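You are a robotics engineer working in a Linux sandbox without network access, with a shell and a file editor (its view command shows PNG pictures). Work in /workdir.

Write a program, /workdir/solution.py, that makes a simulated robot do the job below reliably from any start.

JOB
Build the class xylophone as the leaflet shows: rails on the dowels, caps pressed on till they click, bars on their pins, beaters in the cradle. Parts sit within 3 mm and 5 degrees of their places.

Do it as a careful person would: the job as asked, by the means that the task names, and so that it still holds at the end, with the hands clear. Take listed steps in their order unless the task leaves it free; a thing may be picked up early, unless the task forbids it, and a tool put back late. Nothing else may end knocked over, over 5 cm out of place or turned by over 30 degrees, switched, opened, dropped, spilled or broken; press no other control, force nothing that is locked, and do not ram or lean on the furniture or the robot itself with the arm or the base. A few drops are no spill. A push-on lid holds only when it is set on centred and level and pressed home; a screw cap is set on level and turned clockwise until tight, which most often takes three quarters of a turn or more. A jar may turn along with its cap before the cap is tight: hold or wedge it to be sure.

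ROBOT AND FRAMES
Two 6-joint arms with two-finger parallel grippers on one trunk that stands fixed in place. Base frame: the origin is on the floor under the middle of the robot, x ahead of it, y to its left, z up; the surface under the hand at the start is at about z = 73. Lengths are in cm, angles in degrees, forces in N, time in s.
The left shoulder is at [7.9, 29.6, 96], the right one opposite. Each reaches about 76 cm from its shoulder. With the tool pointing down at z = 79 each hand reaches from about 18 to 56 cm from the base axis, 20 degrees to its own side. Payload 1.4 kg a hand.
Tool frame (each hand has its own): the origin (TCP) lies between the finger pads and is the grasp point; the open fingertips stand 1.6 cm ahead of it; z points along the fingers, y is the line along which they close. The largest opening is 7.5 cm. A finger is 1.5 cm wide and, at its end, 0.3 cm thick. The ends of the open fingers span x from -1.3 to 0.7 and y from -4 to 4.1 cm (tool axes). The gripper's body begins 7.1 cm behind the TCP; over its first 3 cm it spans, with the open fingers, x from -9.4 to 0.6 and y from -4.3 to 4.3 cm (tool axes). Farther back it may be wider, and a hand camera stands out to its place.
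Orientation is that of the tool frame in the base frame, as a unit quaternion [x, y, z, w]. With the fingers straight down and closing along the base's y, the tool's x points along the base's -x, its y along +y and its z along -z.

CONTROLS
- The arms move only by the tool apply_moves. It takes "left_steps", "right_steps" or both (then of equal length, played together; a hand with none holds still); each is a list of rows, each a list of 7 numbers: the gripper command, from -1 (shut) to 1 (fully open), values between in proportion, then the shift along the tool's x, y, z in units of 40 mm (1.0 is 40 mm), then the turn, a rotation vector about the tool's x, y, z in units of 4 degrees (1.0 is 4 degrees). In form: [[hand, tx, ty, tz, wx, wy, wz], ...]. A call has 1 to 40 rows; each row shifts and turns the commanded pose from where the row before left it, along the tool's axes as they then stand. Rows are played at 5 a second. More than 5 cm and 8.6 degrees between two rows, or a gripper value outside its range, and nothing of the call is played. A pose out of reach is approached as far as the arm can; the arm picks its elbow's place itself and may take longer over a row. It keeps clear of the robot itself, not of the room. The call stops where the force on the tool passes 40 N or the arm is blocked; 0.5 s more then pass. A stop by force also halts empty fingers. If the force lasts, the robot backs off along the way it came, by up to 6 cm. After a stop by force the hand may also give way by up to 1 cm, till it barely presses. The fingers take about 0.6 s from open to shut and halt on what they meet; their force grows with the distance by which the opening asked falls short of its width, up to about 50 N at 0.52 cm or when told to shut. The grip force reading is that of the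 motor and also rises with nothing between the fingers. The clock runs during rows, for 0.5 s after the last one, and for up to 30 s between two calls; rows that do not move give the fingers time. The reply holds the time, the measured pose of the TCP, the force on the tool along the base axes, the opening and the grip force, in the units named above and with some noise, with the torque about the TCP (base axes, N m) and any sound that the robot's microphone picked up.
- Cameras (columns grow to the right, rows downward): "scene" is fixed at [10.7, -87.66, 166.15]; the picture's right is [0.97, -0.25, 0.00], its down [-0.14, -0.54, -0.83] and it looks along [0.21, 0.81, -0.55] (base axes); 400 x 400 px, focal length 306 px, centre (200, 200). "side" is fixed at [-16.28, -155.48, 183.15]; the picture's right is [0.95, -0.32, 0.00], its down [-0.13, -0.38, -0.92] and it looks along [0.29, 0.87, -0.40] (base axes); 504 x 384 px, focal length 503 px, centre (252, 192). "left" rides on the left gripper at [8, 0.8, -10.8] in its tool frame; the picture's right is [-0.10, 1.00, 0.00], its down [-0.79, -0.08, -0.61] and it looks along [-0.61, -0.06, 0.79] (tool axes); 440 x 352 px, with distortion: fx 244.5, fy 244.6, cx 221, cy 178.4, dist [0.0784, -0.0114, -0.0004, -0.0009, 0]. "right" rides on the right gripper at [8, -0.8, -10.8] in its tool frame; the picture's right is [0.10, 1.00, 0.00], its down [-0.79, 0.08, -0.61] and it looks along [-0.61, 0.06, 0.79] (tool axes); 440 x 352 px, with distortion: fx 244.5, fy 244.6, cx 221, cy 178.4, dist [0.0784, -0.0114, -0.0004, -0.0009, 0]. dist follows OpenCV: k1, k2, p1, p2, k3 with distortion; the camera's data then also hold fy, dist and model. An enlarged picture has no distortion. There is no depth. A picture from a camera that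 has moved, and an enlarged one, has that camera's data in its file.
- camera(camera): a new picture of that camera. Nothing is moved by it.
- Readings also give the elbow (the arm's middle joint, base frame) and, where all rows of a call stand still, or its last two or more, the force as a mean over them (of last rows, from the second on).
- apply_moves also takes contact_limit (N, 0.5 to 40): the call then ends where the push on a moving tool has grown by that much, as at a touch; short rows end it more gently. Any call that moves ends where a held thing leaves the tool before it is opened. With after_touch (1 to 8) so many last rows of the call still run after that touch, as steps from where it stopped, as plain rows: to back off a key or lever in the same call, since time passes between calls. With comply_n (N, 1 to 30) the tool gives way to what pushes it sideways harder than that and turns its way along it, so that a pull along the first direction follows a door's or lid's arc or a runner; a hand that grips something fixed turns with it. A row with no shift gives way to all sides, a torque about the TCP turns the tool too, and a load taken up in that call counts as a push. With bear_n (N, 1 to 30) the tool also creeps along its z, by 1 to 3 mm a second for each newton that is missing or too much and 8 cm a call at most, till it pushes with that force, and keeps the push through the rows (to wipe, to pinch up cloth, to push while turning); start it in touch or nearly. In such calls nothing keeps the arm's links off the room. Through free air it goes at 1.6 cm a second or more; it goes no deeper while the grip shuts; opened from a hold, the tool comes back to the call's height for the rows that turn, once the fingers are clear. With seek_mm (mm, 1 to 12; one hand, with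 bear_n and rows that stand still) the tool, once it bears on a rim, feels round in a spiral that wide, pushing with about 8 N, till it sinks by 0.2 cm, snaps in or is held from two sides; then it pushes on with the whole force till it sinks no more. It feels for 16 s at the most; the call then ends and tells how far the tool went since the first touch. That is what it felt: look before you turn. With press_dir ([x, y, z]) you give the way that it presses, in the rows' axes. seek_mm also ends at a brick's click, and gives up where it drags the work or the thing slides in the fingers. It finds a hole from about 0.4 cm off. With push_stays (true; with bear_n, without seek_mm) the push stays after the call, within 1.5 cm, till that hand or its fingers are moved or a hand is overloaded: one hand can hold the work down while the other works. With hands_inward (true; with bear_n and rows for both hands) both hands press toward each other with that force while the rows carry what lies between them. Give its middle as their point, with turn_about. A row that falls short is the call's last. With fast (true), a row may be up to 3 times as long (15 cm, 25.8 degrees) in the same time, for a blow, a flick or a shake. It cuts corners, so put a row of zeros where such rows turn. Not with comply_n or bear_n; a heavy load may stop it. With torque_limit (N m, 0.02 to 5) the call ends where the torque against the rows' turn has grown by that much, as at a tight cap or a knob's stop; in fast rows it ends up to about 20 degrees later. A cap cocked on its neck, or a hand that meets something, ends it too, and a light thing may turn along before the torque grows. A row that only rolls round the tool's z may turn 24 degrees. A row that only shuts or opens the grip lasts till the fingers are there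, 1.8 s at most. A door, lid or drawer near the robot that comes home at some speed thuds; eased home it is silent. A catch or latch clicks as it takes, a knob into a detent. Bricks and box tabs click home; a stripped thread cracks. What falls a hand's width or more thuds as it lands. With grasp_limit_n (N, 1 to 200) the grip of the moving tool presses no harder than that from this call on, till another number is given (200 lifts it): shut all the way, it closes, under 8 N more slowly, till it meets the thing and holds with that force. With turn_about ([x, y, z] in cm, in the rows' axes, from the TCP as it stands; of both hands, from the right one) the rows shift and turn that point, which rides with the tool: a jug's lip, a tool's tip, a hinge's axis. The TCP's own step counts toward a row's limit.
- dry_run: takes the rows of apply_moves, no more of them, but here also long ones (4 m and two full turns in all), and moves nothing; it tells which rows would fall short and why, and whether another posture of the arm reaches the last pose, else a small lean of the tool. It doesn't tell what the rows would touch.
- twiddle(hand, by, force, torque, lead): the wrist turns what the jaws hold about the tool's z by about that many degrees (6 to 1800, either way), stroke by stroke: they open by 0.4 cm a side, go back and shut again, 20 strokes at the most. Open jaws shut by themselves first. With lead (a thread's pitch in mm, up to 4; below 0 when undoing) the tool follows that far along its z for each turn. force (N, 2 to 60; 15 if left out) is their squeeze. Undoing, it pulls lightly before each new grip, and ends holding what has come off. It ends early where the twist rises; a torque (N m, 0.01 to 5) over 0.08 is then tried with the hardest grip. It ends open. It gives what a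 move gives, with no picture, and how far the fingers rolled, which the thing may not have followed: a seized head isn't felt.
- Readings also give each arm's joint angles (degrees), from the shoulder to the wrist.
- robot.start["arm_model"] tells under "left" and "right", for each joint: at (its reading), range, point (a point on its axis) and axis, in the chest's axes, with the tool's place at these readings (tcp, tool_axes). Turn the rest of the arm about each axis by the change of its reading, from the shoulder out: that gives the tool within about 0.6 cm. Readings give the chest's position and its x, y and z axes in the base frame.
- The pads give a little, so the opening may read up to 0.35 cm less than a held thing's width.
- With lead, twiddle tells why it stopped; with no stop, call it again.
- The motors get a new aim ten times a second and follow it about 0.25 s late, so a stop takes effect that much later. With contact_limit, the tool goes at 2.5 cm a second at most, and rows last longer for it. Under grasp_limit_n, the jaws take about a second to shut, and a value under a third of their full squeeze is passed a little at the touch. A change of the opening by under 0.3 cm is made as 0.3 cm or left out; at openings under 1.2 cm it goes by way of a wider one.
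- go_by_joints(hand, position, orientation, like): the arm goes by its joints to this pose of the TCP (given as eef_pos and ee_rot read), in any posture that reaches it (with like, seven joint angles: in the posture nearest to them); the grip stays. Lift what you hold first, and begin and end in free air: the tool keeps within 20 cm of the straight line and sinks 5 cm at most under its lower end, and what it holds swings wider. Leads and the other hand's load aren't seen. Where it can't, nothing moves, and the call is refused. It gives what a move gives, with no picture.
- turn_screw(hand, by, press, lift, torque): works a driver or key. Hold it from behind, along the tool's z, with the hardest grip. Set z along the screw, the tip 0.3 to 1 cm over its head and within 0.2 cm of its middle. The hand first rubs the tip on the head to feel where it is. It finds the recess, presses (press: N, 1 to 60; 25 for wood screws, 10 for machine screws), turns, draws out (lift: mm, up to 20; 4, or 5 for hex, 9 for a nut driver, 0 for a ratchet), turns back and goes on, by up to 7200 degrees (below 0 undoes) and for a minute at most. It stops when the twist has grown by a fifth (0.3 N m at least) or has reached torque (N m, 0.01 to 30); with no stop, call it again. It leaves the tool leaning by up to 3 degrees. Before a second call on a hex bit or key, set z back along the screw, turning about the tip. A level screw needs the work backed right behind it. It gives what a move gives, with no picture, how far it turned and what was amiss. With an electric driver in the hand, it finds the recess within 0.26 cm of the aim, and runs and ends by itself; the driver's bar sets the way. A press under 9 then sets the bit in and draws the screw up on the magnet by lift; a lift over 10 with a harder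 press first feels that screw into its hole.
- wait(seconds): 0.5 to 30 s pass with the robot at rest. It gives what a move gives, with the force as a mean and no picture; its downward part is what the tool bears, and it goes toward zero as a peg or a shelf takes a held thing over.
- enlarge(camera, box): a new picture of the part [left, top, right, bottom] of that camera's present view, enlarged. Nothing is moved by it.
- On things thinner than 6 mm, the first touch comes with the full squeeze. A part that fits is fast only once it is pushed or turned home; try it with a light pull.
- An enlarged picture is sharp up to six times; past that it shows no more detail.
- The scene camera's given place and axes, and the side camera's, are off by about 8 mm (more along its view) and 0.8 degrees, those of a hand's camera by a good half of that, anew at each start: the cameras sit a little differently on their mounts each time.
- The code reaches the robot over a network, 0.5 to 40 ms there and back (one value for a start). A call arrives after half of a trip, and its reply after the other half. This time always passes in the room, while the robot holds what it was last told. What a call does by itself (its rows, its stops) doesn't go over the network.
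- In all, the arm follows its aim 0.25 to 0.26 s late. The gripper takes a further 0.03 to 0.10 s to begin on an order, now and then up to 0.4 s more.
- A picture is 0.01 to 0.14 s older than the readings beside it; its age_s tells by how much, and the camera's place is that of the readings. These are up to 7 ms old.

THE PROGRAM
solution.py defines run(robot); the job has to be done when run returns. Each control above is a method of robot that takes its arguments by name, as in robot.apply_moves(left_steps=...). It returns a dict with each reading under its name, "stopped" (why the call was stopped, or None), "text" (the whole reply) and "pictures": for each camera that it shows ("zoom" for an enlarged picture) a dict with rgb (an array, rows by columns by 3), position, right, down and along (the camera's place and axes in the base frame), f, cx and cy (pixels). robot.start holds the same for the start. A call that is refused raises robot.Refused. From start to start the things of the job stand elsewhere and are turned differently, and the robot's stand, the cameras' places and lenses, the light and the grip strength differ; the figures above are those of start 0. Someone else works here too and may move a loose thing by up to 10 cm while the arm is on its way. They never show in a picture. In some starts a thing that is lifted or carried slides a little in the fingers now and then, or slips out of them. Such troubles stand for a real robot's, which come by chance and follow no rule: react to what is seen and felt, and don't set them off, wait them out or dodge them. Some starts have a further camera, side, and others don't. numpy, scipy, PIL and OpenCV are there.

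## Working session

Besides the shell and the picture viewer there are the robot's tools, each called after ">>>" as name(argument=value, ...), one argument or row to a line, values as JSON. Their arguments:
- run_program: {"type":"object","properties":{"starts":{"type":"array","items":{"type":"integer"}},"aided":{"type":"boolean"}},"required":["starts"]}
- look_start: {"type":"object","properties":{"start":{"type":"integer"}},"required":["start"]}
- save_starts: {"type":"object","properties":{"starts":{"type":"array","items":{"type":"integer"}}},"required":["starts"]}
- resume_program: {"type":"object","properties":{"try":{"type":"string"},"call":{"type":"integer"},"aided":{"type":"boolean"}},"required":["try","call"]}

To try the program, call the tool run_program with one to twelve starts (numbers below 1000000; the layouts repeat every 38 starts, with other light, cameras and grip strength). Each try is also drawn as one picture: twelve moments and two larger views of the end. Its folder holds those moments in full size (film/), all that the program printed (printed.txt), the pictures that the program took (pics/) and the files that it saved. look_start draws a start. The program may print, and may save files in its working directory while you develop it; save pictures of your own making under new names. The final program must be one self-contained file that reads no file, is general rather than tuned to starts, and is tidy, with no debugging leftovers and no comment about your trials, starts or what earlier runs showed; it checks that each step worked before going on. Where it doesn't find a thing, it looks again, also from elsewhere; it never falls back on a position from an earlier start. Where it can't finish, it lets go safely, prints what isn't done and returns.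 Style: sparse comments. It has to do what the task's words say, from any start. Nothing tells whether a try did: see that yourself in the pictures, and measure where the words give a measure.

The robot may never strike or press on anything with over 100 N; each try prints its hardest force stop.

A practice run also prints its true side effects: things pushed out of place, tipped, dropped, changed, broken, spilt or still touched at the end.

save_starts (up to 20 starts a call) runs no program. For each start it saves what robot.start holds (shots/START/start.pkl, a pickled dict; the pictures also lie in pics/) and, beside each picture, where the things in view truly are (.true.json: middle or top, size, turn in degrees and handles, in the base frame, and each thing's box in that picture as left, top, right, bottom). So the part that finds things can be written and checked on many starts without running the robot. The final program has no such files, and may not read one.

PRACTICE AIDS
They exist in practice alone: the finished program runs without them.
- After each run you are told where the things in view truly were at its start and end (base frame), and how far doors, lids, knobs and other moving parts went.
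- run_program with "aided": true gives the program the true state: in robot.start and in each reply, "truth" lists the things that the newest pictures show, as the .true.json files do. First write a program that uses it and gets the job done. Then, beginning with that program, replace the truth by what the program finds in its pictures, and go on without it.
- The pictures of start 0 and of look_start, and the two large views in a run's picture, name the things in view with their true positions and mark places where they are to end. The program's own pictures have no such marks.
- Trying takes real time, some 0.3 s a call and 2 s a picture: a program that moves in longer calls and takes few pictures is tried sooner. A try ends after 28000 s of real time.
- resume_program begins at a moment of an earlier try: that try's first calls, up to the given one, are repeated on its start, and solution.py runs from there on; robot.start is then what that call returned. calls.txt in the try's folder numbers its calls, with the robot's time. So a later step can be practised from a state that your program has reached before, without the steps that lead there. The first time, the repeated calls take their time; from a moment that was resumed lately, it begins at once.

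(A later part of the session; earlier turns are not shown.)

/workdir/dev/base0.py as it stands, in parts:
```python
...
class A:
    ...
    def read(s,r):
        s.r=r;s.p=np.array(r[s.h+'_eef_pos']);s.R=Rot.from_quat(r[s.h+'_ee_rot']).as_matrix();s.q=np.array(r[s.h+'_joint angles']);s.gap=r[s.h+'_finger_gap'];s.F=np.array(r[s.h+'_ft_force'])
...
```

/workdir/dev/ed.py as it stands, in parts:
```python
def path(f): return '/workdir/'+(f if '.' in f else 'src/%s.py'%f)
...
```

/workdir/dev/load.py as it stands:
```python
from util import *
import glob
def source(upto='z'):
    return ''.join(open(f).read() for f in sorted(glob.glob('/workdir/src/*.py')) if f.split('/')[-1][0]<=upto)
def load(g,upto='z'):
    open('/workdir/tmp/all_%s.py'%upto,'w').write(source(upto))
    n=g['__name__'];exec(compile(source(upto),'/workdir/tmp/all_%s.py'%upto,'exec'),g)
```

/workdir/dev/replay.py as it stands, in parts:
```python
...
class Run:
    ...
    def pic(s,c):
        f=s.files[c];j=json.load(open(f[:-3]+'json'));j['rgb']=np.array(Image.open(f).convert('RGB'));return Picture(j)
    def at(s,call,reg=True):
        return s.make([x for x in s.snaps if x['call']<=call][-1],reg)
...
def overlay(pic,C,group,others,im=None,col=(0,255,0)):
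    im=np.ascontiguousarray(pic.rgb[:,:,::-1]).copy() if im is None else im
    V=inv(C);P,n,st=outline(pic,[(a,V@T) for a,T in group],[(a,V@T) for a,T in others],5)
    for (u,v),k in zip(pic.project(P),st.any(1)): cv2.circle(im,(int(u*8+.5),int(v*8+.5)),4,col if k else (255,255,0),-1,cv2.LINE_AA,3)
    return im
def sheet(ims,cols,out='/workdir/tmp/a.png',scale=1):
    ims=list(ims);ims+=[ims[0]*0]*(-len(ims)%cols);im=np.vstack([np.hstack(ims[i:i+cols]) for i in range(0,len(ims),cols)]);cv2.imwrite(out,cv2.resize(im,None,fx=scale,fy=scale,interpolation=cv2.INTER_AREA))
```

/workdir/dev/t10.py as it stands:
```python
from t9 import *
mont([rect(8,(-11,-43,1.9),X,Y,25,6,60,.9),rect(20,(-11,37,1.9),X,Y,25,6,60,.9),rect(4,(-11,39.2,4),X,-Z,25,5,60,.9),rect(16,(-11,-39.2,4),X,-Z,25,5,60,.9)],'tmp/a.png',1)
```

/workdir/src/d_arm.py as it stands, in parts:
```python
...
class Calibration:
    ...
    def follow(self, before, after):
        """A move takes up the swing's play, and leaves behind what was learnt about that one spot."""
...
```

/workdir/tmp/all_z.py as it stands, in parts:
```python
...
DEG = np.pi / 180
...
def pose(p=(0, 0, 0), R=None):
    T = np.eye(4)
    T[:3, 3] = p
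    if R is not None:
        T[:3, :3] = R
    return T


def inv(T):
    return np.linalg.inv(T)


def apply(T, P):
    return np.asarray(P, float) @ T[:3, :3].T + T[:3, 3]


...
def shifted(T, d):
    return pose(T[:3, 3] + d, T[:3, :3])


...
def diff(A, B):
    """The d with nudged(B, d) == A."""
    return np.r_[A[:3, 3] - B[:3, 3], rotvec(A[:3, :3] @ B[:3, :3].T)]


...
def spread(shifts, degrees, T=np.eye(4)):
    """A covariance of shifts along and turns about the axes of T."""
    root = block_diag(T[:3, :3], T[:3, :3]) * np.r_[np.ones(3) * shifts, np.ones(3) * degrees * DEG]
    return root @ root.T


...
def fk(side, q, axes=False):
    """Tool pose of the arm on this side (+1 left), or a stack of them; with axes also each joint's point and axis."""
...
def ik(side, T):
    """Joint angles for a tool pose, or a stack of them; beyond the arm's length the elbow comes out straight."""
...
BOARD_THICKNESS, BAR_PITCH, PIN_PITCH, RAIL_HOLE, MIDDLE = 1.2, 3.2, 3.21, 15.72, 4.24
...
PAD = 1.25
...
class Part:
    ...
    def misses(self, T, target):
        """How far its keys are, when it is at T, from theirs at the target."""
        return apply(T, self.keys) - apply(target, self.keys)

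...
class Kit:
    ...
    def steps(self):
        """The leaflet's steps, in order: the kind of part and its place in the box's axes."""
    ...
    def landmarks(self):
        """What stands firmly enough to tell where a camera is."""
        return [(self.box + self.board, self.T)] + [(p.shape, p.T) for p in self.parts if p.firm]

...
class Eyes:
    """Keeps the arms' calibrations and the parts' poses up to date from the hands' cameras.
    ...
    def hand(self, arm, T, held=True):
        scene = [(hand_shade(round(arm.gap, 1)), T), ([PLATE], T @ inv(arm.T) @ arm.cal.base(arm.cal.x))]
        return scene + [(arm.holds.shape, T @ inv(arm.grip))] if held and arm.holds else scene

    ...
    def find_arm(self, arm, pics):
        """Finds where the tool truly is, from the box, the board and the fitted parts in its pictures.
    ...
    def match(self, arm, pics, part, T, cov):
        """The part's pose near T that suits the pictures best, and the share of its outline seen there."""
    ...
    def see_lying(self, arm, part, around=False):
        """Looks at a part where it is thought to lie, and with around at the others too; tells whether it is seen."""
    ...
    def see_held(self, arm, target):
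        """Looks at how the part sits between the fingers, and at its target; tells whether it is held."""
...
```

```bash
cd /workdir/dev && cat > t8.py <<'EOF'
from replay import *
r=Run('033_start472');e,a,_=r.at(115);kit=e.kit;part=a.holds;grip0=a.grip
old=Run.__new__(Run);d='/workdir/runs/032_start472/'
calls=[int(l.split()[0]) for l in open(d+'calls.txt') if 'enlarge' in l]
old.files=dict(zip(calls,sorted(glob.glob(d+'pics/*_zoom.png'),key=lambda f:int(os.path.basename(f).split('_')[0]))))
p0=r.pic(115);mount=inv(fk(-1,a.q))@p0.read
tg=[T for T in kit.T@list(kit.steps())[0][1]@part.turns if (T[:3,0]@(a.T@inv(a.grip))[:3,0])>0][0]
print('033 pad in rail',apply(grip0,Z*PAD))
ims=[]
for c in (149,155,167,178,193,206,218,230,271,276,287,299,309,320,334,347,389,395,407):
    pics=[old.pic(c-1),old.pic(c)];q=ik(-1,pics[0].read@inv(mount));a.cal.follow(a.q,q);a.q=q
    T0=a.T;ok=e.find_arm(a,pics)
    if c in(149,271,389): a.grip=inv(shifted(tg,Z*(a.T[2,3]-(tg@grip0)[2,3])))@a.T
    for k in range(3 if c in(149,271,389) else 1):
        T,sh=e.match(a,pics,part,a.T@inv(a.grip),spread((.5,.3,.5),(2,3,2),a.T) if c in(149,271,389) and k<2 else spread((0.08, 0.06, 0.08), (0.7, 1.2, 0.7), a.T));a.grip=inv(T)@a.T
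    print(c,ok,diff(a.T,T0)[:3],'%.2f'%sh,part.misses(T,tg).ravel(),'roll %.1f'%(np.arcsin(T[2,1])/DEG),'pad in rail',apply(a.grip,Z*PAD))
    if c in (155,287):
        for p in pics:
            im=overlay(p,a.T@a.eye,kit.landmarks(),e.hand(a,a.T))
            ims.append(overlay(p,a.T@a.eye,[(part.shape,T)],kit.landmarks()+e.hand(a,a.T,False),im,(255,0,255)))
sheet(ims,2,scale=1.3)
EOF
python3 t8.py; sed -n '140,170p' ../runs/032_start472/calls.txt | cut -c1-200; cat ../src/d_arm.py
```

```text
033 pad in rail [-6.42  0.26  2.12]
149 True [ 0.03 -0.04  0.02] 0.77 [-0.52 -0.93  4.38  0.22 -0.96  4.35] roll 1.6 pad in rail [-6.42 -0.05  2.29]
155 True [-0.02  0.28 -0.06] 0.85 [-0.63 -0.39  2.34 -0.22 -0.42  2.5 ] roll 0.7 pad in rail [-6.42 -0.06  2.29]
167 True [ 0.06 -0.17  0.03] 0.82 [ 0.23 -0.88  2.28  0.41 -0.89  2.57] roll 1.3 pad in rail [-6.42 -0.06  2.28]
178 True [ 0.02 -0.12 -0.  ] 0.82 [-0.29 -0.7   2.74  0.17 -0.72  2.54] roll 1.7 pad in rail [-6.42 -0.06  2.27]
193 True [ 0.01  0.03 -0.01] 0.81 [-0.1  -0.48  2.29  0.29 -0.5   2.4 ] roll 1.4 pad in rail [-6.42 -0.08  2.25]
206 True [ 0.02 -0.08 -0.  ] 0.81 [-0.34 -0.45  2.51  0.16 -0.48  2.42] roll 1.5 pad in rail [-6.42 -0.1   2.24]
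218 True [ 0.03 -0.13  0.01] 0.81 [-0.2  -0.32  2.99  0.32 -0.34  2.34] roll 1.1 pad in rail [-6.43 -0.11  2.22]
230 True [-0.05  0.26 -0.06] 0.81 [-0.25 -0.6   2.38  0.15 -0.62  2.45] roll 0.8 pad in rail [-6.42 -0.13  2.21]
271 True [-0.02  0.18 -0.02] 0.78 [-0.14 -0.8   3.25  0.17 -0.81  3.41] roll 1.8 pad in rail [-3.23 -0.1   2.22]
276 True [-0.    0.06 -0.01] 0.79 [-0.23 -0.44  2.53  0.23 -0.46  2.34] roll 0.6 pad in rail [-3.24 -0.12  2.21]
287 True [ 0.03 -0.1   0.02] 0.81 [-0.1  -0.44  2.45  0.25 -0.46  2.57] roll 1.4 pad in rail [-3.24 -0.12  2.21]
299 True [-0.02 -0.08 -0.02] 0.82 [-0.22 -0.52  2.24  0.18 -0.54  2.35] roll 1.4 pad in rail [-3.24 -0.12  2.21]
309 True [ 0.02 -0.03 -0.  ] 0.81 [ 0.02 -0.6   2.53  0.34 -0.62  2.68] roll 1.0 pad in rail [-3.24 -0.12  2.21]
320 True [-0.03  0.02 -0.03] 0.82 [-0.45 -0.52  2.21  0.04 -0.55  2.26] roll 0.9 pad in rail [-3.23 -0.12  2.2 ]
334 True [ 0.06 -0.17  0.06] 0.79 [-0.08 -0.24  2.96  0.27 -0.26  2.53] roll 1.7 pad in rail [-3.25 -0.13  2.19]
347 True [ 0.01 -0.09  0.  ] 0.82 [-0.16 -0.62  2.65  0.28 -0.65  2.61] roll 0.9 pad in rail [-3.24 -0.12  2.2 ]
389 True [ 0.02 -0.06 -0.  ] 0.82 [-0.25 -0.73  3.02 -0.22 -0.73  3.08] roll 2.1 pad in rail [-6.42 -0.18  2.12]
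395 True [-0.02  0.03 -0.03] 0.83 [-0.43 -0.38  2.61 -0.02 -0.4   2.18] roll 1.0 pad in rail [-6.42 -0.21  2.11]
407 True [-0.    0.12 -0.01] 0.81 [-0.19 -0.27  2.49  0.24 -0.3   2.51] roll 1.5 pad in rail [-6.43 -0.21  2.1 ]
140 254.0 s wait
141 254.0 s enlarge
142 254.1 s enlarge
143 256.0 s apply_moves
144 257.6 s apply_moves
145 263.9 s apply_moves
146 264.6 s go_by_joints
147 265.7 s wait
148 265.7 s enlarge
149 265.7 s enlarge
150 267.4 s apply_moves
151 268.3 s apply_moves
152 269.3 s wait
153 270.4 s wait
154 270.4 s enlarge
155 270.5 s enlarge
156 271.5 s apply_moves
157 272.2 s apply_moves
158 273.0 s apply_moves
159 274.5 s apply_moves
160 276.1 s apply_moves
161 277.6 s apply_moves
162 278.4 s apply_moves
163 279.1 s apply_moves
164 280.2 s wait
165 281.2 s wait
166 281.3 s enlarge
167 281.3 s enlarge
168 282.3 s apply_moves
169 283.1 s apply_moves
170 283.8 s apply_moves


# ---------------------------------------------------------------- an arm

class Trouble(Exception):
    """A step didn't go as planned."""


class Calibration:
    """What separates an arm's readings from its true pose, learnt from its pictures by a Kalman filter."""

    OFFSET, SAG, BASE, HAND, LOCAL, PLAY = slice(0, 6), slice(6, 10), slice(10, 16), slice(16, 22), slice(22, 28), 28
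    BACKLASH, CENTRE, ROUGHNESS = 0.18 * DEG, pose((40, 0, 78)), spread(0.05, 0.12)

    def __init__(self, side):
        self.side, self.x = side, np.zeros(29)
        self.x[self.SAG] = np.array([0.03, 0.08, 0.33, 0.2]) * DEG
        self.P = block_diag(spread(2.5 * DEG, 2.5), np.diag(np.array([0.1, 0.15, 0.3, 0.3]) * DEG) ** 2,
                            spread((3, 3, 0.8), (1, 1, 3)), spread(0.12, 0.5), self.ROUGHNESS, self.BACKLASH ** 2)

    def base(self, x):
        return nudged(self.CENTRE, x[self.BASE]) @ inv(self.CENTRE)

    def tool(self, q, x=None):
        x = self.x if x is None else x
        link = q + x[self.OFFSET]
        link[1:5] += x[self.SAG] * gravity(link)
        link[0] += x[self.PLAY]
        return nudged(self.base(x) @ fk(self.side, link) @ nudged(np.eye(4), x[self.HAND]), x[self.LOCAL])

    def joints(self, T):
        """The readings at which the tool is truly at T (or a stack of poses), the swing's play left out."""
        x, T = self.x, T.copy()
        T[..., :3, 3] -= x[self.LOCAL][:3]
        T[..., :3, :3] = rot(-x[self.LOCAL][3:]) @ T[..., :3, :3]
        link = ik(self.side, inv(self.base(x)) @ T @ inv(nudged(np.eye(4), x[self.HAND])))
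        link[..., 1:5] -= x[self.SAG] * gravity(link)
        return link - x[self.OFFSET]

    def slope(self, q):
        T = self.tool(q)
        return np.array([diff(self.tool(q, self.x + d), T) for d in 1e-4 * np.eye(29)]).T / 1e-4

    def doubt(self, q):
        H = self.slope(q)
        return H @ self.P @ H.T

    def follow(self, before, after):
        """A move takes up the swing's play, and leaves behind what was learnt about that one spot."""
        step, keep, fresh = after - before, np.ones(29), np.zeros((29, 29))
        way = np.linalg.norm(step)
        keep[self.LOCAL] = near = np.exp(-way / 0.3)
        fresh[self.LOCAL, self.LOCAL] = (1 - near ** 2) * self.ROUGHNESS
        keep[self.PLAY] = loose = np.exp(-way / 0.05 - abs(step[0]) / self.BACKLASH)
        fresh[self.PLAY, self.PLAY] = (1 - loose ** 2) * (0.5 * self.BACKLASH) ** 2
        self.x[self.LOCAL] *= near
        self.x[self.PLAY] = np.clip(self.x[self.PLAY] - step[0], -self.BACKLASH, self.BACKLASH)
        self.P = self.P * np.outer(keep, keep) + fresh

    def surprise(self, q, T, info):
        d = diff(T, self.tool(q))
        return d @ np.linalg.solve(np.eye(6) + info @ (self.doubt(q) + spread(0.08, 0.2)), info @ d)

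    def learn(self, q, T, info):
        """Takes in that the tool was seen at T; a surprise is mostly put down to this one spot."""
        info = np.linalg.solve(np.eye(6) + info @ spread(0.02, 0.05), info)
        if self.surprise(q, T, info) > 20:
            d = diff(T, self.tool(q))
            self.P[self.LOCAL, self.LOCAL] += np.outer(d, d) + spread(0.1, 0.25)
        start = self.x.copy()
        for _ in range(2):
            H = self.slope(q)
            gain = self.P @ H.T @ np.linalg.solve(np.eye(6) + info @ H @ self.P @ H.T, info)
            self.x = start + gain @ (diff(T, self.tool(q)) + H @ (self.x - start))
        self.P = self.P - gain @ H @ self.P
        self.P = (self.P + self.P.T) / 2


class Arm:
    """Moves one tool to true poses, against the sag, friction and play of its joints."""

    STIFFNESS = np.array([8000, 8000, 8000, 2000, 2000, 2000])
    JERK = np.array([0.1, 0.25, 0.2, 0.25, 0.1, 0.1]) * DEG
    LAGS = np.array([[-0.3, -0.62, -0.7, -0.35, -0.3, -0.3], [0.3, 0.7, 0.35, 0.5, 0.3, 0.3]]) * DEG
    SUBSETS = np.array(list(itertools.product((0, 1), repeat=6)))

    def __init__(self, robot, hand):
        self.robot, self.hand, self.side = robot, hand, 1 if hand == "left" else -1
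        self.cal, self.q, self.clicked = Calibration(self.side), None, False
        self.holds, self.grip, self.width = None, None, 0
        self.note(robot.start)
        self.aim, self.opening, self.sense = self.q.copy(), self.gap, np.ones(6)
        self.lags = self.LAGS.copy()
        self.lens = robot.start["pictures"][hand]
        self.mount = self.eye = inv(fk(self.side, self.q)) @ Picture(self.lens).read
        self.anchor()

    @property
    def T(self):
        return self.cal.tool(self.q)

    def track(self, q, read):
        """Refines joint angles by the tool's pose; both are read coarsely rounded."""
        weight = 1 / np.array([0.008] * 3 + [0.04 * DEG] * 3)
        J = weight[:, None] * jacobian(self.side, q)
        q = q + np.linalg.solve(J.T @ J + np.eye(6) / (0.04 * DEG) ** 2, J.T @ (weight * diff(read, fk(self.side, q))))
        if self.q is not None:
            self.cal.follow(self.q, q)
        self.q = q

    def note(self, reply):
        own = {key.split("_", 1)[1]: value for key, value in reply.items() if key.startswith(self.hand + "_")}
        self.angles = list(own["joint angles"])
        q = (np.delete(self.angles, 2) - (0, 0, 90, 0, 90, 0)) * np.where((0, 1, 1, 1, 0, 0), 1, -self.side) * DEG
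        self.track(q, pose(own["eef_pos"], Rotation.from_quat(own["ee_rot"]).as_matrix()))
        self.gap = own["finger_gap"]
        self.clicked |= any(sound in reply.get("heard", "") for sound in ("snap", "click"))

    def slack(self, T):
        return slack(self.side, self.cal.joints(T))

    def photo(self, point=None, zoom=1.0):
        """A picture from the hand's camera, enlarged about a point."""
        size = np.array(self.lens["rgb"].shape[1::-1], float)
        middle = half = size / 2
        if point is not None:
            half, seen = half / zoom, apply(inv(self.T @ self.eye), point)
            middle = self.lens["f"] * seen[:2] / max(seen[2], 1) + (self.lens["cx"], self.lens["cy"])
            middle = np.clip(middle, half, size - half)
        box = np.r_[middle - half, middle + half].tolist()
        pic = Picture(self.robot.enlarge(camera=self.hand, box=box)["pictures"]["zoom"])
        self.track(self.q, pic.read @ inv(self.mount))
        return pic

    def play(self, aims, rest=0):
        """Sends joint aims as rows."""
        aims = list(aims) + [aims[-1]] * rest
        hand = float(np.clip(self.opening / 3.75 - 1, -1, 1))
        while aims:
            rows = []
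            while aims and len(rows) < 40:
                D = inv(fk(self.side, self.aim)) @ fk(self.side, aims[0])
                parts = int(max(np.linalg.norm(D[:3, 3]) / 4.5, np.linalg.norm(rotvec(D)) / (8 * DEG))) + 1
                aim = aims.pop(0) if parts == 1 else self.aim + (aims[0] - self.aim) / parts
                D, self.aim = inv(fk(self.side, self.aim)) @ fk(self.side, aim), aim
                rows.append([hand, *(D[:3, 3] / 4).tolist(), *(rotvec(D) / DEG / 4).tolist()])
            reply = self.robot.apply_moves(**{self.hand + "_steps": rows})
            self.note(reply)
            short = [key for key in reply if "out of reach" in key]
            if reply["stopped"] or short:
                self.aim = self.q.copy()
                if "commanded pose is now the measured one" not in reply["text"]:
                    self.anchor()
                raise Trouble(reply["stopped"] or f"the {self.hand} hand fell short at {reply[short[0]]}")

    def anchor(self):
        """Rows only add to the robot's command, so this sets it outright to the present aim."""
        T = fk(self.side, self.aim)
        try:
            self.note(self.robot.go_by_joints(hand=self.hand, position=T[:3, 3].tolist(), like=self.angles,
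                                              orientation=Rotation.from_matrix(T[:3, :3]).as_quat().tolist()))
        except self.robot.Refused:
            pass

    def swing(self, goal):
        """Goes by the joints, high over everything."""
        self.aim = self.cal.joints(goal)
        self.anchor()
        self.settle()

    def settle(self):
        for _ in range(6):
            before = self.q
            self.note(self.robot.wait(seconds=0.5))
            if np.abs(self.q - before).max() < 0.1 * DEG:
                return

    def fingers(self, opening):
        if 0.03 < abs(opening - self.opening) < 0.35:
            self.fingers(opening + 0.7)
        self.opening = opening
        self.play([self.aim], 1)

    def lag(self, sense):
        return np.where(sense > 0, self.lags[1], self.lags[0])

    def run(self, path):
        """Follows true poses, one a row, with each joint's aim ahead by its friction."""
        aims, last = [], self.q
        for q in self.cal.joints(np.array(path)):
            self.sense = np.where(np.abs(q - last) > 0.05 * DEG, np.sign(q - last), self.sense)
            last = q
            aims.append(q + self.lag(self.sense) + np.eye(6)[0] * self.sense[0] * self.cal.BACKLASH)
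        self.play(aims, 1)

    def line(self, goal, pace=1.5):
        self.run(straight(self.T, goal, pace) or [goal])

    def ascent(self, T, height, pace=1.5):
        """Poses from T up to that height: straight up as far as the arm reaches, and on from there by the shoulder."""
        path = [T] + straight(T, shifted(T, Z * max(height - T[2, 3], 0)), pace)
        q = self.cal.joints(np.array(path))
        good = 1 + np.cumprod(slack(self.side, q[1:]) > min(slack(self.side, q[0]), 1 * DEG)).sum()
        radius = np.hypot(T[0, 3] - 6, T[1, 3] - 30 * self.side)
        for k in range(good, len(path)):
            turn = (path[k][2, 3] - path[good - 1][2, 3]) / radius
            wrist = np.clip(Q_HIGH[3] - 2 * DEG - q[good - 1, 3], 0, turn)
            path[k] = self.cal.tool(q[good - 1] + (0, -turn, 0, wrist, 0, 0))
        return path

    def rise(self, by):
        self.run(self.ascent(self.T, self.T[2, 3] + max(by, 0.1), 0.7)[1:])

    def step(self, goal, free=True):
        """One short move. Joints that would have to start by a hair jump instead, so others stand in for them."""
        weight = 1 / np.array([0.03, 0.03, 0.15, 0.35 * DEG, 0.35 * DEG, 0.15 * DEG])
        J, d = weight[:, None] * jacobian(self.side, self.q), weight * diff(goal, self.T)
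        some = J * self.SUBSETS[:, None]
        damped = some.transpose(0, 2, 1) @ some + np.eye(6) / (3 * DEG) ** 2
        moves = np.linalg.solve(damped, (d @ some)[..., None])[..., 0]
        smooth = moves * self.sense > 0.2 * DEG
        noise = np.where(smooth, 0.07 * DEG, self.JERK) * np.linalg.norm(J, axis=0) * self.SUBSETS
        idle = (moves @ J[2] - d[2] / 2) * d[2] < -0.1
        best = np.argmin(((moves @ J.T - d) ** 2 + noise ** 2).sum(1) + 1000 * idle)
        move, active, before = moves[best], self.SUBSETS[best] > 0, self.q
        self.sense = np.where(active, np.sign(move), self.sense)
        move[0] += active[0] * (self.sense[0] * self.cal.BACKLASH + self.cal.x[self.cal.PLAY])
        resting = self.lags.mean(0) + 0.3 * (self.lag(self.sense) - self.lags.mean(0))
        self.play([before + move + np.where(active, self.lag(self.sense), resting)])
        miss = before + move - self.q
        if free:
            for j in np.flatnonzero(active):
                self.lags[int(self.sense[j] > 0), j] += 0.4 * np.clip(miss[j], -0.3 * DEG, 0.3 * DEG)
            self.lags = self.lags.clip(self.LAGS - 0.4 * DEG, self.LAGS + 0.4 * DEG)

    def lower(self, goal, pace=0.4, free=True, up=Z):
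        """Goes down to goal in short steps, from the side of up; tells whether nothing was in the way."""
        stuck = 0
        for _ in range(25):
            height = self.T[2, 3] - goal[2, 3]
            ahead = height / max(round(height / pace), 1) + 0.2 * stuck * free
            self.step(shifted(goal, up / up[2] * (height - ahead)), free)
            left = self.T[2, 3] - goal[2, 3]
            stuck = stuck + 1 if height - left < 0.08 else 0
            if left < 0.15 or stuck > 1 + free:
                return left < 0.3
        return False

    def bear(self, force):
        """Aims so far beyond where the tool is that the joints' springs give this force."""
        aim = self.q + self.lags.mean(0) + force @ jacobian(self.side, self.q)[:3] / self.STIFFNESS
        self.play([self.aim + (aim - self.aim) * (i + 1) / 3 for i in range(3)], 2)
```

View /workdir/tmp/a.png

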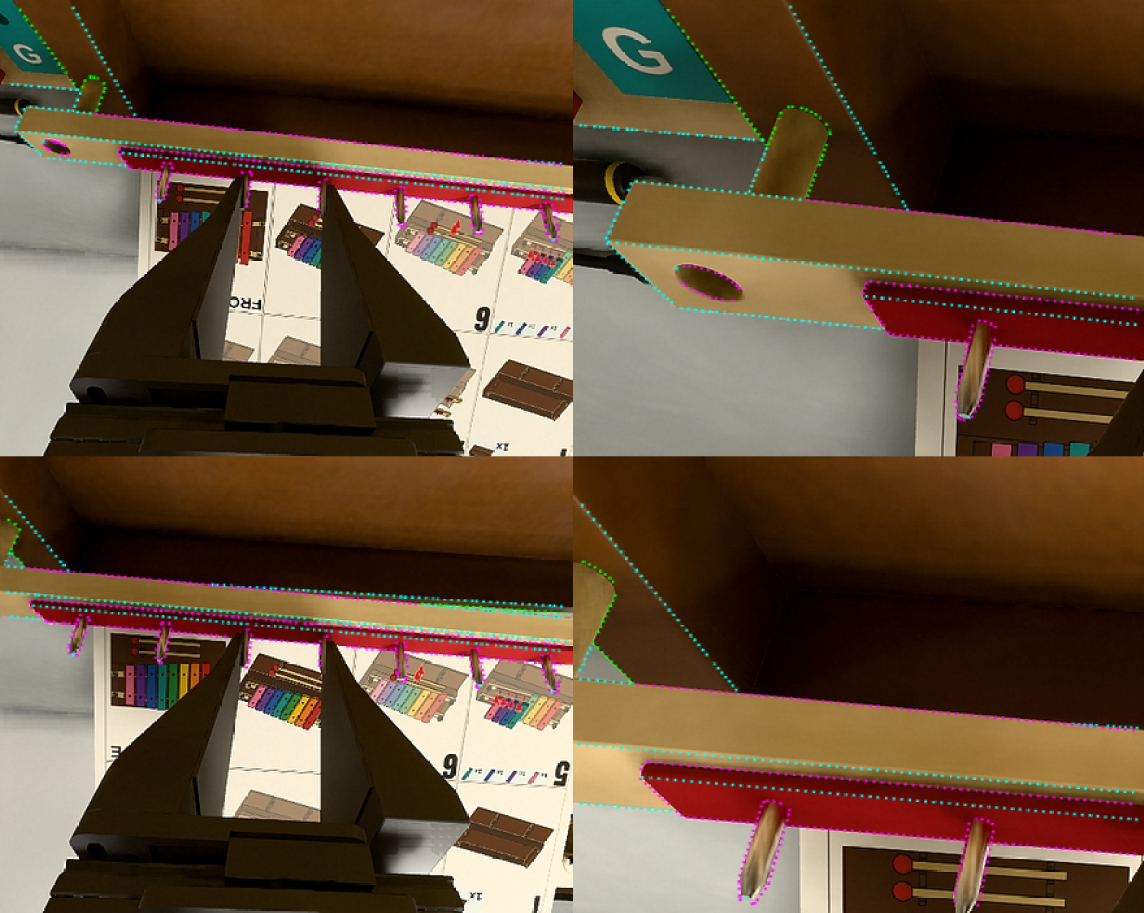

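```bash
cd /workdir/dev && python3 t7.py; cat ../runs/032_start472/printed.txt | head -20; grep -n "" ../runs/033_start472/log.txt | sed -n '/PUT rail/,+45p' | head -70 | cut -c1-190
```

```text
57 1 True 0.79/92 [ 0.01 -0.08 -0.21] [ 0.23  0.24 -0.13] read [ 42.67 -45.7   99.84] 
68 1 False 0.92/22 [0. 0. 0.] [0. 0. 0.] read [ 35.95 -55.11 101.82] 
79 1 True 0.83/82 [-0.08  0.03 -0.07] [ 0.16  0.12 -0.01] read [ 22.41 -54.95 103.38] 
89 1 True 0.95/104 [-0.05  0.04 -0.02] [-0.02  0.11  0.03] read [ 17.51 -38.45 102.38] 
99 1 True 0.96/109 [ 0.05  0.01 -0.  ] [-0.05  0.08  0.03] read [ 17.76 -22.94 102.78] 
104 1 False 0.64/94 [0. 0. 0.] [0. 0. 0.] read [ 18.02  -0.91 103.92] 
109 1 True 0.86/275 [ 0.01 -0.19  0.03] [-0.04 -0.14 -0.35] read [ 33.92 -21.61 103.6 ] 
114 1 False 0.47/127 [0. 0. 0.] [0. 0. 0.] read [ 29.67   2.52 102.41] 
119 1 True 0.77/170 [ 0.07 -0.21 -0.  ] [-0.   -0.02 -0.27] read [ 40.11 -21.89 102.16] 
124 2 True 0.88/380 [-0.17  0.1  -0.03] [0.07 0.04 0.2 ] read [ 26.92 -18.06  87.16] 
132 2 True 0.88/270 [-0.03  0.01  0.02] [ 0.04  0.13 -0.01] read [ 26.88 -18.58  82.61] 
141 2 True 0.88/279 [-0.02  0.07  0.  ] [0.01 0.09 0.09] read [ 26.59 -17.81  83.06] 
148 2 True 0.96/282 [ 0.06  0.07 -0.02] [0.03 0.09 0.03] read [ 49.18 -18.7   91.44] [ 8.42 -0.98  8.43]
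154 2 True 0.65/206 [-0.1   0.27  0.05] [ 0.99 -4.92  4.17] read [ 48.7  -17.93  89.4 ] [ 7.95 -0.4   6.81]
166 2 True 0.72/226 [-1.08 -0.27  0.24] [ 0.54 -1.71  0.81] read [ 49.4  -18.34  89.41] [ 7.54 -0.8   7.09]
177 2 True 0.51/162 [-0.51 -0.04  0.14] [ 0.64 -1.44  0.91] read [ 49.11 -18.45  89.51] [ 6.87 -0.62  7.47]
192 2 False 0.49/159 [0. 0. 0.] [0. 0. 0.] read [ 49.16 -17.93  89.2 ] [ 7.19 -0.51  7.15]
205 2 True 0.50/161 [-0.06  0.04  0.01] [ 0.13 -0.39  0.31] read [ 49.06 -18.14  89.26] [ 7.05 -0.37  7.24]
217 2 True 0.53/169 [-0.04 -0.03  0.01] [ 0.01 -0.36  0.25] read [ 49.13 -18.18  89.16] [ 7.33 -0.22  7.36]
229 2 True 0.50/160 [-0.38  0.22  0.01] [ 0.56 -0.92  1.28] read [ 49.   -18.25  89.04] [ 7.   -0.49  7.21]
[array([ 48.96, -18.01,  91.39]), array([ 48.59, -17.34,  89.65]), array([ 48.61, -17.35,  86.7 ])]
79:[104 177] PUT rail [8.25 0.   4.  ]
80:[109 186]   reg r OK 0.98/316 [ 0.09 -0.08  0.07] [ 0.03  0.08 -0.1 ] sd [0.04 0.04 0.04]
81:[109 186]   see held rail 1 [0.81] [-0.03  0.    0.09] [0.13 1.18 0.06] box [ 8.24 -0.49  8.23] tilt 1.4
82:[110 187]      step z 84.94 [-0.09 -0.27 -0.38] [-0.06  1.27 -0.07] F [ 4. -0. -0.] | aim [ 1.07 -1.86  3.66 -3.58 -0.08  0.6 ] went [ 0.53 -0.2   2.09 -2.   -0.03  0.15]
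83:[111 188]      step z 84.46 [-0.21  0.19 -0.11] [0.11 0.79 0.11] F [10.  3.  0.] | aim [ 0.63 -1.51  2.9  -3.25 -0.08  0.52] went [ 0.49 -0.47  2.12 -2.1   0.1   0.31]
84:[112 188]      step z 84.10 [-0.2  -0.06 -0.1 ] [-0.83  0.58 -0.03] F [4. 1. 0.] | aim [ 0.09 -0.36  1.25 -1.88  1.01 -0.53] went [ 0.05  0.06  0.77 -0.85  0.93 -0.3 ]
85:[115 190]   reg r OK 0.95/151 [ 0.03  0.03 -0.04] [0.04 0.09 0.05] sd [0.04 0.04 0.04]
86:[115 190]   see held rail 1 [0.81] [-0.05  0.01  0.02] [0.1  0.14 0.15] box [ 7.99 -0.07  6.6 ] tilt 1.1
87:[116 191]      step z 83.50 [-0.15 -0.   -0.09] [-0.46  0.34 -0.1 ] F [8. 2. 0.] | aim [ 0.09 -0.36  1.83 -2.76  0.04  0.48] went [ 0.01 -0.05  1.59 -2.    0.01  0.3 ]
88:[117 192]      step z 83.17 [-0.07 -0.02  0.08] [-0.57 -0.07  0.26] F [10.  3. -1.] | aim [ 0.09 -0.36  1.54 -2.3   0.04 -0.39] went [-0.07 -0.06  1.01 -1.39  0.   -0.42]
89:[118 192]      step z 82.63 [-0.06 -0.   -0.09] [-0.4  -0.37  0.04] F [ 5.  1. -1.] | aim [ 0.09 -0.36  1.52 -2.09  0.04  0.59] went [ 0.08  0.03  1.29 -1.61  0.02  0.25]
90:[119 193]      step z 82.28 [-0.06  0.01  0.06] [-0.4  -0.65  0.13] F [8. 1. 0.] | aim [ 0.09 -0.36  1.38 -1.91  0.04  0.1 ] went [ 0.05 -0.05  1.01 -1.25  0.03 -0.09]
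91:[120 194]      step z 81.78 [-0.06  0.02 -0.05] [-0.23 -1.02 -0.06] F [ 6.  1. -1.] | aim [ 0.09 -0.36  1.36 -1.88  0.04  0.42] went [ 0.   -0.02  1.33 -1.67  0.02  0.2 ]
92:[121 195]      step z 81.53 [-0.06  0.03  0.14] [-0.25 -0.99  0.13] F [-3. -2.  2.] | aim [ 0.09  1.11  0.07 -1.14  0.04  0.1 ] went [-0.05  0.21  0.18 -0.39 -0.09 -0.17]
93:[124 196]   reg r OK 0.90/44 [ 0.04 -0.02  0.04] [-0.01  0.05  0.02] sd [0.05 0.04 0.04]
94:[124 196]   see held rail 1 [0.85] [0.01 0.   0.  ] [ 0.01 -0.18 -0.02] box [ 8.27 -0.02  4.17] tilt 1.2
95:[125 197]   fingers 3.93 -> 3.94
96:[127 200]   fingers 6.00 -> 6.02
97:[130 201]   reg r OK 0.95/169 [-0.03  0.02 -0.03] [ 0.02  0.04 -0.  ] sd [0.05 0.05 0.04]
98:[130 201]   detect rail 0.76 box [8.21 0.03 4.12] up [0.   0.02 1.  ] 
99:[130 201]   see lying rail 1 [0.74]  [-0.01  0.03  0.1 ] [ 0.16 -0.15  0.12] box [8.25 0.03 4.1 ] tilt 0.2 
100:[130 201] PICK rail right at [ 31.78 -19.26  74.17] up [ 0. -0.  1.] pitch 15 yaw -1 cost 0.5 open 3.6+1.0 to [ 52.23 -13.    78.2 ] up [0. 0. 1.] cpu 0
101:[131 205]   fingers 4.59 -> 4.62
102:[136 211]   reg r OK 0.97/193 [-0.03 -0.   -0.04] [-0.1   0.07 -0.05] sd [0.02 0.04 0.04]
103:[136 211]   detect rail 0.82 box [-17.77  -4.49  -0.04] up [ 0.   -0.01  1.  ] 
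104:[136 211]   see lying rail 1 [0.19]  [ 2.45  1.77 -0.01] [ 0.14 -0.22 -0.22] box [-17.77  -4.49  -0.04] tilt 0.4 
105:[136 211] TROUBLE the rail has moved
106:[137 214]   fingers 5.12 -> 5.13
107:[138 216] PICK rail right at [ 34.23 -17.49  74.16] up [ 0.   -0.01  1.  ] pitch 15 yaw -1 cost 0.6 open 3.6+1.0 to [ 52.23 -13.    78.2 ] up [0. 0. 1.] cpu 0
108:[139 218]   fingers 4.59 -> 4.62
109:[144 221]   reg r OK 0.96/361 [ 0.    0.04 -0.  ] [-0.01  0.15 -0.02] sd [0.02 0.03 0.03]
110:[144 221]   see lying rail 1 [0.78]  [ 0.04  0.02 -0.02] [-0.2  -0.46 -0.19] box [-17.73  -4.47  -0.06] tilt 0.8 
111:[146 224]      step z 78.94 [-0.03  0.03 -0.04] [-0.05 -0.22  0.19] F [-1. -0.  1.] | aim [ 0.09  1.38  0.07 -1.44  0.48 -0.45] went [-0.05  0.85 -0.01 -0.72  0.12 -0.35]
112:[147 224]      step z 78.68 [0.04 0.04 0.08] [-0.06 -0.3  -0.02] F [-3. -1.  3.] | aim [ 0.09  1.27  0.07 -1.26  0.42  0.46] went [-0.01  0.52  0.08 -0.66  0.08  0.2 ]
113:[148 225]      step z 78.43 [0.15 0.07 0.13] [-0.02 -0.38 -0.06] F [ 1. -0.  2.] | aim [ 0.09  1.39  0.07 -1.09  0.1   0.11] went [-0.03  0.55 -0.04 -0.6  -0.    0.05]
114:[149 226]      step z 78.15 [-0.03  0.02  0.17] [-0.19  0.16  0.03] F [-0.  0.  1.] | aim [ 0.09  1.26  0.07 -0.21  0.1   0.11] went [-0.08  0.52  0.04  0.   -0.01 -0.09]
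115:[150 227]      step z 77.85 [-0.02  0.05  0.01] [-0.13  0.32  0.01] F [-1. -0.  2.] | aim [ 0.09  1.29  0.07 -1.08  0.1   0.11] went [-0.14  0.63 -0.01 -0.48 -0.09  0.05]
116:[151 228]      step z 77.49 [-0.11 -0.01 -0.05] [-0.36  0.73  0.07] F [-2.  0.  2.] | aim [ 0.09  1.25  0.07 -1.05  0.45  0.11] went [ 0.05  0.75 -0.03 -0.27  0.1  -0.08]
117:[154 229]   reg r OK 0.98/260 [0.   0.01 0.04] [ 0.03  0.14 -0.04] sd [0.02 0.03 0.03]
118:[154 229]   see lying rail 1 [0.83]  [ 0.01 -0.01  0.02] [-0.11  0.31 -0.1 ] box [-17.72  -4.48  -0.05] tilt 0.5 
119:[155 230]   fingers 0.00 -> 3.40
120:[156 232] PUT rail [0.23 0.   4.  ]
121:[161 239]   reg r OK 0.81/480 [-0.   -0.06 -0.01] [-0.12 -0.12 -0.02] sd [0.02 0.03 0.03]
122:[161 239]   see held rail 1 [0.89] [-0.12 -0.02  0.06] [0.2  0.85 0.17] box [ 0.12 -0.24  8.15] tilt 0.9
123:[162 240]      step z 85.46 [ 0.07 -0.14  0.22] [0.2  0.87 0.02] F [-6. -1.  0.] | aim [-0.09  1.27 -1.24  0.09 -0.94 -0.03] went [-0.01  0.44 -0.29 -0.24 -0.21 -0.04]
124:[163 241]      step z 85.19 [ 0.03 -0.01  0.11] [ 0.56  1.34 -0.18] F [-13.  -4.  -2.] | aim [-0.09  0.98 -0.86  0.09 -0.82  0.4 ] went [ 0.14  0.57 -0.47  0.28 -0.4   0.3 ]
```

```bash
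cd /workdir/dev && cat > t9.py <<'EOF'
from replay import *
r=Run('033_start472');e,a,_=r.at(115,False);mount=inv(fk(-1,a.q))@r.pic(115).read;k=e.kit.parts.index(a.holds)
e2,a,_=r.at(53,False);kit=e.kit
for p,p2 in zip(kit.parts,r.at(94,False)[0].kit.parts): p.T=p2.T
part=kit.parts[k];print(part.T[:3,3],[p.T[:3,3] for p in kit.parts[:2]])
d='/workdir/runs/032_start472/';old=Run.__new__(Run);calls=[int(l.split()[0]) for l in open(d+'calls.txt') if 'enlarge' in l]
old.files=dict(zip(calls,sorted(glob.glob(d+'pics/*_zoom.png'),key=lambda f:int(os.path.basename(f).split('_')[0]))))
_M=Match;MS=[]
class Match(_M):
    def __init__(s,*k): _M.__init__(s,*k);MS.append('%.2f/%d %s'%(s.share,s.count,np.r_[s.shift[:3],s.shift[3:]/DEG].round(1)))
Eyes.find_arm.__globals__['Match']=Match
for c in [c for c in calls if 54<c<235]:
    p=old.pic(c)
    if p.f>300 or abs(np.linalg.norm(p.f-r.pic(115-1).f))>1e-3: continue
    pics=[p]+([old.pic(c+1)] if c+1 in old.files and 500<old.pic(c+1).f<700 else [])
    q=ik(-1,p.read@inv(mount))
    if not np.isfinite(q).all() or p.read[1,3]>5: continue
    if c==148:
        held=inv(part.T)@a.T;pad=apply(held,Z*PAD);print('pad',pad)
        mid=np.array([round(pad[0]/PIN_PITCH)*PIN_PITCH,0,2.3]);a.grip=held@pose(Y*apply(inv(held),mid)[1]);a.holds=part
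    a.cal.follow(a.q,q);a.q=q;a.gap=7.5 if c<120 else 4.6 if c<145 else 3.42
    T=a.T;MS.clear()
    def look(arm,point=None,zoom=2.5):
        e.find_arm(arm,pics);return pics
    e.look=look;a.photo=lambda *k:pics[-1]
    if c>145:
        tg=[T for T in kit.T@list(kit.steps())[0][1]@part.turns if (T[:3,0]@(a.T@inv(a.grip))[:3,0])>0][0]
        e.see_held(a,tg);print(c,MS,'\n     miss',part.misses(a.T@inv(a.grip),tg).ravel(),'pad',apply(a.grip,Z*PAD))
    elif c>120:
        e.see_lying(a,part);print(c,MS[:3],part.T[:3,3])
    else: e.find_arm(a,pics)
EOF
python3 t9.py
```

```text
[ 37.27 -13.38  74.23] [array([ 37.27, -13.38,  74.23]), array([ 31.78, -19.26,  74.17])]
124 ['0.92/395 [ 0.2 -0.1  0.  -0.1 -0.  -0.2]', '0.88/543 [ 0.1  0.4 -0.1  0.3  0.   0.1]'] [ 37.41 -13.02  74.16]
132 ['0.93/300 [ 0.  -0.  -0.  -0.  -0.2  0. ]', '0.83/508 [ 0.   0.   0.  -0.  -0.4  0. ]'] [ 37.46 -13.    74.17]
141 ['0.92/294 [ 0.  -0.1 -0.  -0.  -0.3 -0.1]', '0.82/524 [-0.  -0.   0.   0.  -0.2  0.1]'] [ 37.46 -13.01  74.18]
pad [-6.33 -0.04  2.4 ]
148 ['0.96/282 [-0.1 -0.1  0.   0.  -0.2  0. ]', '0.78/430 [0.  0.  0.1 0.2 1.3 0. ]', '0.77/425 [-0.   0.   0.1  0.3  1.5  0.1]', '0.78/428 [ 0.  0. -0. -0.  0. -0.]'] 
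     miss [-0.53 -0.9   4.4   0.17 -0.94  4.4 ] pad [-6.42 -0.04  2.3 ]
154 ['0.96/126 [-0.1 -0.3  0.2 -0.1 -0.  -0.3]', '0.85/566 [-0.   0.   0.   0.   0.2  0.1]'] 
     miss [-0.64 -0.37  2.37 -0.25 -0.4   2.53] pad [-6.42 -0.06  2.29]
166 ['0.89/172 [-0.1  0.2  0.   0.1 -0.   0.1]', '0.83/535 [-0.   0.   0.  -0.2  0.5 -0.2]'] 
     miss [ 0.19 -0.86  2.31  0.38 -0.87  2.6 ] pad [-6.42 -0.06  2.28]
177 ['0.89/143 [-0.1  0.1  0.   0.1 -0.   0.1]', '0.82/537 [-0.  -0.   0.  -0.3  0.4 -0. ]'] 
     miss [-0.32 -0.68  2.76  0.15 -0.71  2.56] pad [-6.42 -0.06  2.27]
192 ['0.96/149 [-0.1 -0.   0.1 -0.   0.  -0. ]', '0.82/547 [-0.   0.   0.  -0.1  0.1  0. ]'] 
     miss [-0.11 -0.46  2.31  0.27 -0.49  2.42] pad [-6.42 -0.08  2.26]
205 ['0.93/144 [-0.1  0.1  0.   0.   0.   0.1]', '0.81/543 [-0.   0.   0.  -0.   0.2  0.1]'] 
     miss [-0.35 -0.44  2.52  0.14 -0.47  2.43] pad [-6.42 -0.1   2.24]
217 ['0.94/173 [-0.1  0.1  0.   0.   0.   0.1]', '0.80/514 [-0.   0.   0.  -0.2  0.2  0. ]'] 
     miss [-0.26 -0.3   3.02  0.3  -0.32  2.35] pad [-6.43 -0.12  2.21]
229 ['0.94/135 [-0.  -0.2  0.1 -0.  -0.  -0.2]', '0.81/536 [-0. -0.  0. -0. -0.  0.]'] 
     miss [-0.27 -0.58  2.4   0.12 -0.6   2.46] pad [-6.42 -0.13  2.21]
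```

```bash
cd /workdir/dev && sed -e 's/if 54<c<235/if 54<c<265/' -e "s|e.see_held(a,tg);print(c,MS.*|e.see_held(a,tg);g=tg@a.grip;g=shifted(g,Z*(a.T[2,3]-g[2,3]));print(c,d6(diff(g,a.T)),'dq',np.linalg.solve(jacobian(-1,a.q),diff(g,a.T))/DEG,'q',a.q/DEG)|" t9.py > t10.py && sed -i '1a d6=lambda d:"%s %s"%(d[:3],d[3:]/DEG)' t10.py && python3 t10.py | tail -10; grep -n "Q_HIGH\|Q_LOW" ../src/a_kin.py; sed -n '100,125p' ../runs/033_start472/calls.txt | tr '\n' ';'; echo; sed -n '143,260p' ../runs/032_start472/calls.txt | sed 's/apply_moves/m/; s/ s / /' | tr '\n' ';'; cat ../runs/032_start472/printed.txt
```

```text
154 [0.33 0.38 0.  ] [ 0.25 -0.67 -0.71] dq [ 0.35  0.5  -0.75 -0.33  0.42  0.99] q [ 13.26  54.99 -31.93  38.48   7.85  16.54]
166 [-0.4   0.84  0.  ] [ 0.45 -1.28 -0.34] dq [ 0.96 -2.32  4.76 -3.63  0.48  1.23] q [ 12.6   56.85 -35.42  40.08   7.54  16.17]
177 [-0.1   0.74  0.  ] [-0.46 -1.63 -0.85] dq [ 1.14 -1.54  3.36 -3.17  1.65  1.36] q [ 12.36  55.57 -33.2   38.83   6.12  16.15]
192 [-0.24  0.48  0.  ] [ 0.12 -1.39 -0.7 ] dq [ 0.69 -1.98  4.15 -3.42  0.84  1.13] q [ 13.02  56.03 -33.44  38.43   6.88  16.43]
205 [-0.08  0.48  0.  ] [-0.23 -1.5  -0.88] dq [ 0.78 -1.5   3.26 -3.04  1.3   1.19] q [ 12.73  55.43 -32.43  37.91   6.49  16.46]
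217 [-0.19  0.4   0.  ] [-1.28 -1.03 -1.02] dq [ 1.03 -1.07  2.25 -1.8   2.3   1.04] q [ 12.46  54.76 -31.01  36.22   5.43  16.65]
229 [-0.05  0.6   0.  ] [ 0.07 -0.82 -0.72] dq [ 0.76 -0.6   1.37 -1.45  0.84  1.23] q [ 12.67  54.41 -30.18  35.8    6.87  16.42]
241 [3.81 0.34 0.  ] [ 0.   -1.43 -4.43] dq [ -0.15   7.87 -13.46   4.51   2.43   3.55] q [ 13.81  44.44 -14.06  29.7    4.98  13.96]
253 [ 3.37 -3.    0.  ] [-0.83 -2.47 -4.29] dq [-3.55  4.2  -6.82  0.5   1.68 -0.09] q [ 17.11  47.77 -23.56  37.12   5.75  17.48]
263 [ 2.99 -2.71  0.  ] [ 0.15 -0.91 -3.66] dq [-3.57  4.53 -8.16  2.72  0.15  0.02] q [ 16.5   52.17 -21.1   30.66   6.13  17.21]
96:Q_LOW = np.array([-148, -88, -64, -88, -88, -118]) * DEG
97:Q_HIGH = np.array([148, 118, 69, 88, 88, 118]) * DEG
153:    return np.minimum(np.minimum(q - Q_LOW, Q_HIGH - q).min(-1), room / 7)
100 173.8 s wait;101 173.8 s enlarge;102 173.8 s enlarge;103 175.8 s apply_moves;104 177.4 s apply_moves;105 183.9 s apply_moves;106 184.7 s go_by_joints;107 185.7 s wait;108 185.7 s enlarge;109 185.8 s enlarge;110 186.9 s apply_moves;111 187.7 s apply_moves;112 188.5 s apply_moves;113 189.5 s wait;114 189.6 s enlarge;115 189.6 s enlarge;116 190.7 s apply_moves;117 191.5 s apply_moves;118 192.3 s apply_moves;119 193.1 s apply_moves;120 193.9 s apply_moves;121 194.6 s apply_moves;122 195.7 s wait;123 195.7 s enlarge;124 195.8 s enlarge;125 197.0 s apply_moves;
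143 256.0 m;144 257.6 m;145 263.9 m;146 264.6 go_by_joints;147 265.7 wait;148 265.7 enlarge;149 265.7 enlarge;150 267.4 m;151 268.3 m;152 269.3 wait;153 270.4 wait;154 270.4 enlarge;155 270.5 enlarge;156 271.5 m;157 272.2 m;158 273.0 m;159 274.5 m;160 276.1 m;161 277.6 m;162 278.4 m;163 279.1 m;164 280.2 wait;165 281.2 wait;166 281.3 enlarge;167 281.3 enlarge;168 282.3 m;169 283.1 m;170 283.8 m;171 285.4 m;172 286.9 m;173 288.5 m;174 289.2 m;175 290.0 m;176 291.1 wait;177 291.1 enlarge;178 291.1 enlarge;179 292.1 m;180 292.9 m;181 293.6 m;182 294.4 m;183 295.1 m;184 295.9 m;185 296.6 m;186 298.2 m;187 299.8 m;188 301.3 m;189 302.1 m;190 302.8 m;191 303.9 wait;192 303.9 enlarge;193 304.0 enlarge;194 304.9 m;195 305.7 m;196 306.4 m;197 307.2 m;198 308.0 m;199 309.5 m;200 311.1 m;201 312.6 m;202 313.4 m;203 314.2 m;204 315.3 wait;205 315.3 enlarge;206 315.4 enlarge;207 316.4 m;208 317.1 m;209 318.0 m;210 318.7 m;211 319.5 m;212 321.1 m;213 322.6 m;214 324.2 m;215 324.9 m;216 326.0 wait;217 326.0 enlarge;218 326.1 enlarge;219 327.3 m;220 328.1 m;221 328.8 m;222 329.6 m;223 331.1 m;224 332.7 m;225 334.2 m;226 335.0 m;227 336.0 wait;228 337.1 wait;229 337.1 enlarge;230 337.2 enlarge;231 338.1 m;232 339.0 m;233 339.8 m;234 341.3 m;235 342.9 m;236 344.4 m;237 345.4 m;238 348.1 m;239 348.9 go_by_joints;240 349.9 wait;241 350.0 enlarge;242 350.0 enlarge;243 351.8 m;244 352.5 m;245 353.3 m;246 354.1 m;247 355.0 m;248 357.2 m;249 358.6 m;250 359.8 m;251 360.6 go_by_joints;252 361.6 wait;253 361.6 enlarge;254 361.7 enlarge;255 363.7 m;256 364.5 m;257 365.2 m;258 366.0 m;259 366.8 m;260 367.5 m;
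```

```bash
cd /workdir/runs && cat 03[123]_*/calls.txt | awk '{$1="";$2="";print}' | sort | uniq -c | sort -rn | head; python3 - <<'EOF'
import glob,collections
c=collections.Counter()
for f in glob.glob('/workdir/runs/03[123]_*/calls.txt'):
    L=[l.split() for l in open(f) if l[0].isdigit()]
    for a,b in zip(L,L[1:]):
        if b[3]=='go_by_joints': c[round(float(b[1])-float(a[1]),1)]+=1
print(sorted(c.items())[:14])
EOF
cd ../dev; sed -e 's/if 54<c<235/if 54<c<620/' t10.py > /dev/null; sed -n '380,560p' ../runs/032_start472/calls.txt | sed 's/apply_moves/m/; s/ [0-9.]* s / /; s/go_by_joints/GO/; s/enlarge/e/; s/wait/w/' | tr '\n' ';'; grep -h "REPLY" ../runs/031_*/log.txt | sed 's/^\[[0-9 ]*\]//' | cut -c1-110 | sed 's/[0-9.-]\+/N/g' | sort | uniq -c | sort -rn | head -12
```

```text
  13194   s apply_moves
   6368   s enlarge
   3577   s wait
   1689   s go_by_joints
[(0.7, 1080), (0.8, 484), (0.9, 6), (1.0, 3), (1.1, 1), (1.3, 3), (1.4, 11), (1.5, 14), (1.6, 28), (1.7, 34)]
380 w;381 e;382 e;383 m;384 m;385 m;386 GO;387 w;388 e;389 e;390 m;391 m;392 w;393 w;394 e;395 e;396 m;397 m;398 m;399 m;400 m;401 m;402 m;403 m;404 m;405 w;406 e;407 e;408 m;409 m;410 m;411 m;412 m;413 m;414 m;415 m;416 m;417 w;418 e;419 e;420 m;421 m;422 m;423 w;424 e;425 e;426 m;427 m;428 GO;429 w;430 e;431 e;432 m;433 m;434 m;435 m;436 m;437 m;438 w;439 w;440 e;441 e;442 m;443 m;444 m;445 GO;446 w;447 e;448 e;449 m;450 m;451 m;452 m;453 m;454 w;455 e;456 e;457 m;458 m;459 m;460 m;461 m;462 m;463 m;464 m;465 w;466 e;467 e;468 m;469 m;470 m;471 w;472 e;473 e;474 m;475 m;476 m;477 GO;478 w;479 e;480 e;481 m;482 m;483 m;484 m;485 m;486 w;487 e;488 e;489 e;490 m;491 m;492 m;493 GO;494 w;495 e;496 e;497 m;498 m;499 w;500 e;501 e;502 m;503 m;504 m;505 m;506 m;507 m;508 w;509 w;510 e;511 e;512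 m;513 m;514 m;515 m;516 m;517 m;518 m;519 m;520 m;521 GO;522 w;523 e;524 e;525 m;526 m;527 m;528 m;529 m;530 w;531 e;532 e;533 m;534 m;535 m;536 GO;537 w;538 e;539 e;540 m;541 m;542 m;543 m;544 m;545 m;546 w;547 e;548 e;549 m;550 m;551 m;552 m;553 m;554 m;555 m;556 m;557 m;558 w;559 e;560 e;     38     REPLY {'heard': 'snap'}
      6     REPLY {'stopped': 'stopped in row N (left hand): the arm was blocked; the commanded pose is now the measur
      2     REPLY {'stopped': 'stopped in row N (right hand): the held thing left the tool; the commanded pose is now
      1     REPLY {'stopped': 'stopped in row N (right hand): the arm was blocked; the commanded pose is now the measu
      1     REPLY {'stopped': 'stopped in row N (left hand): the held thing left the tool; the commanded pose is now 
```

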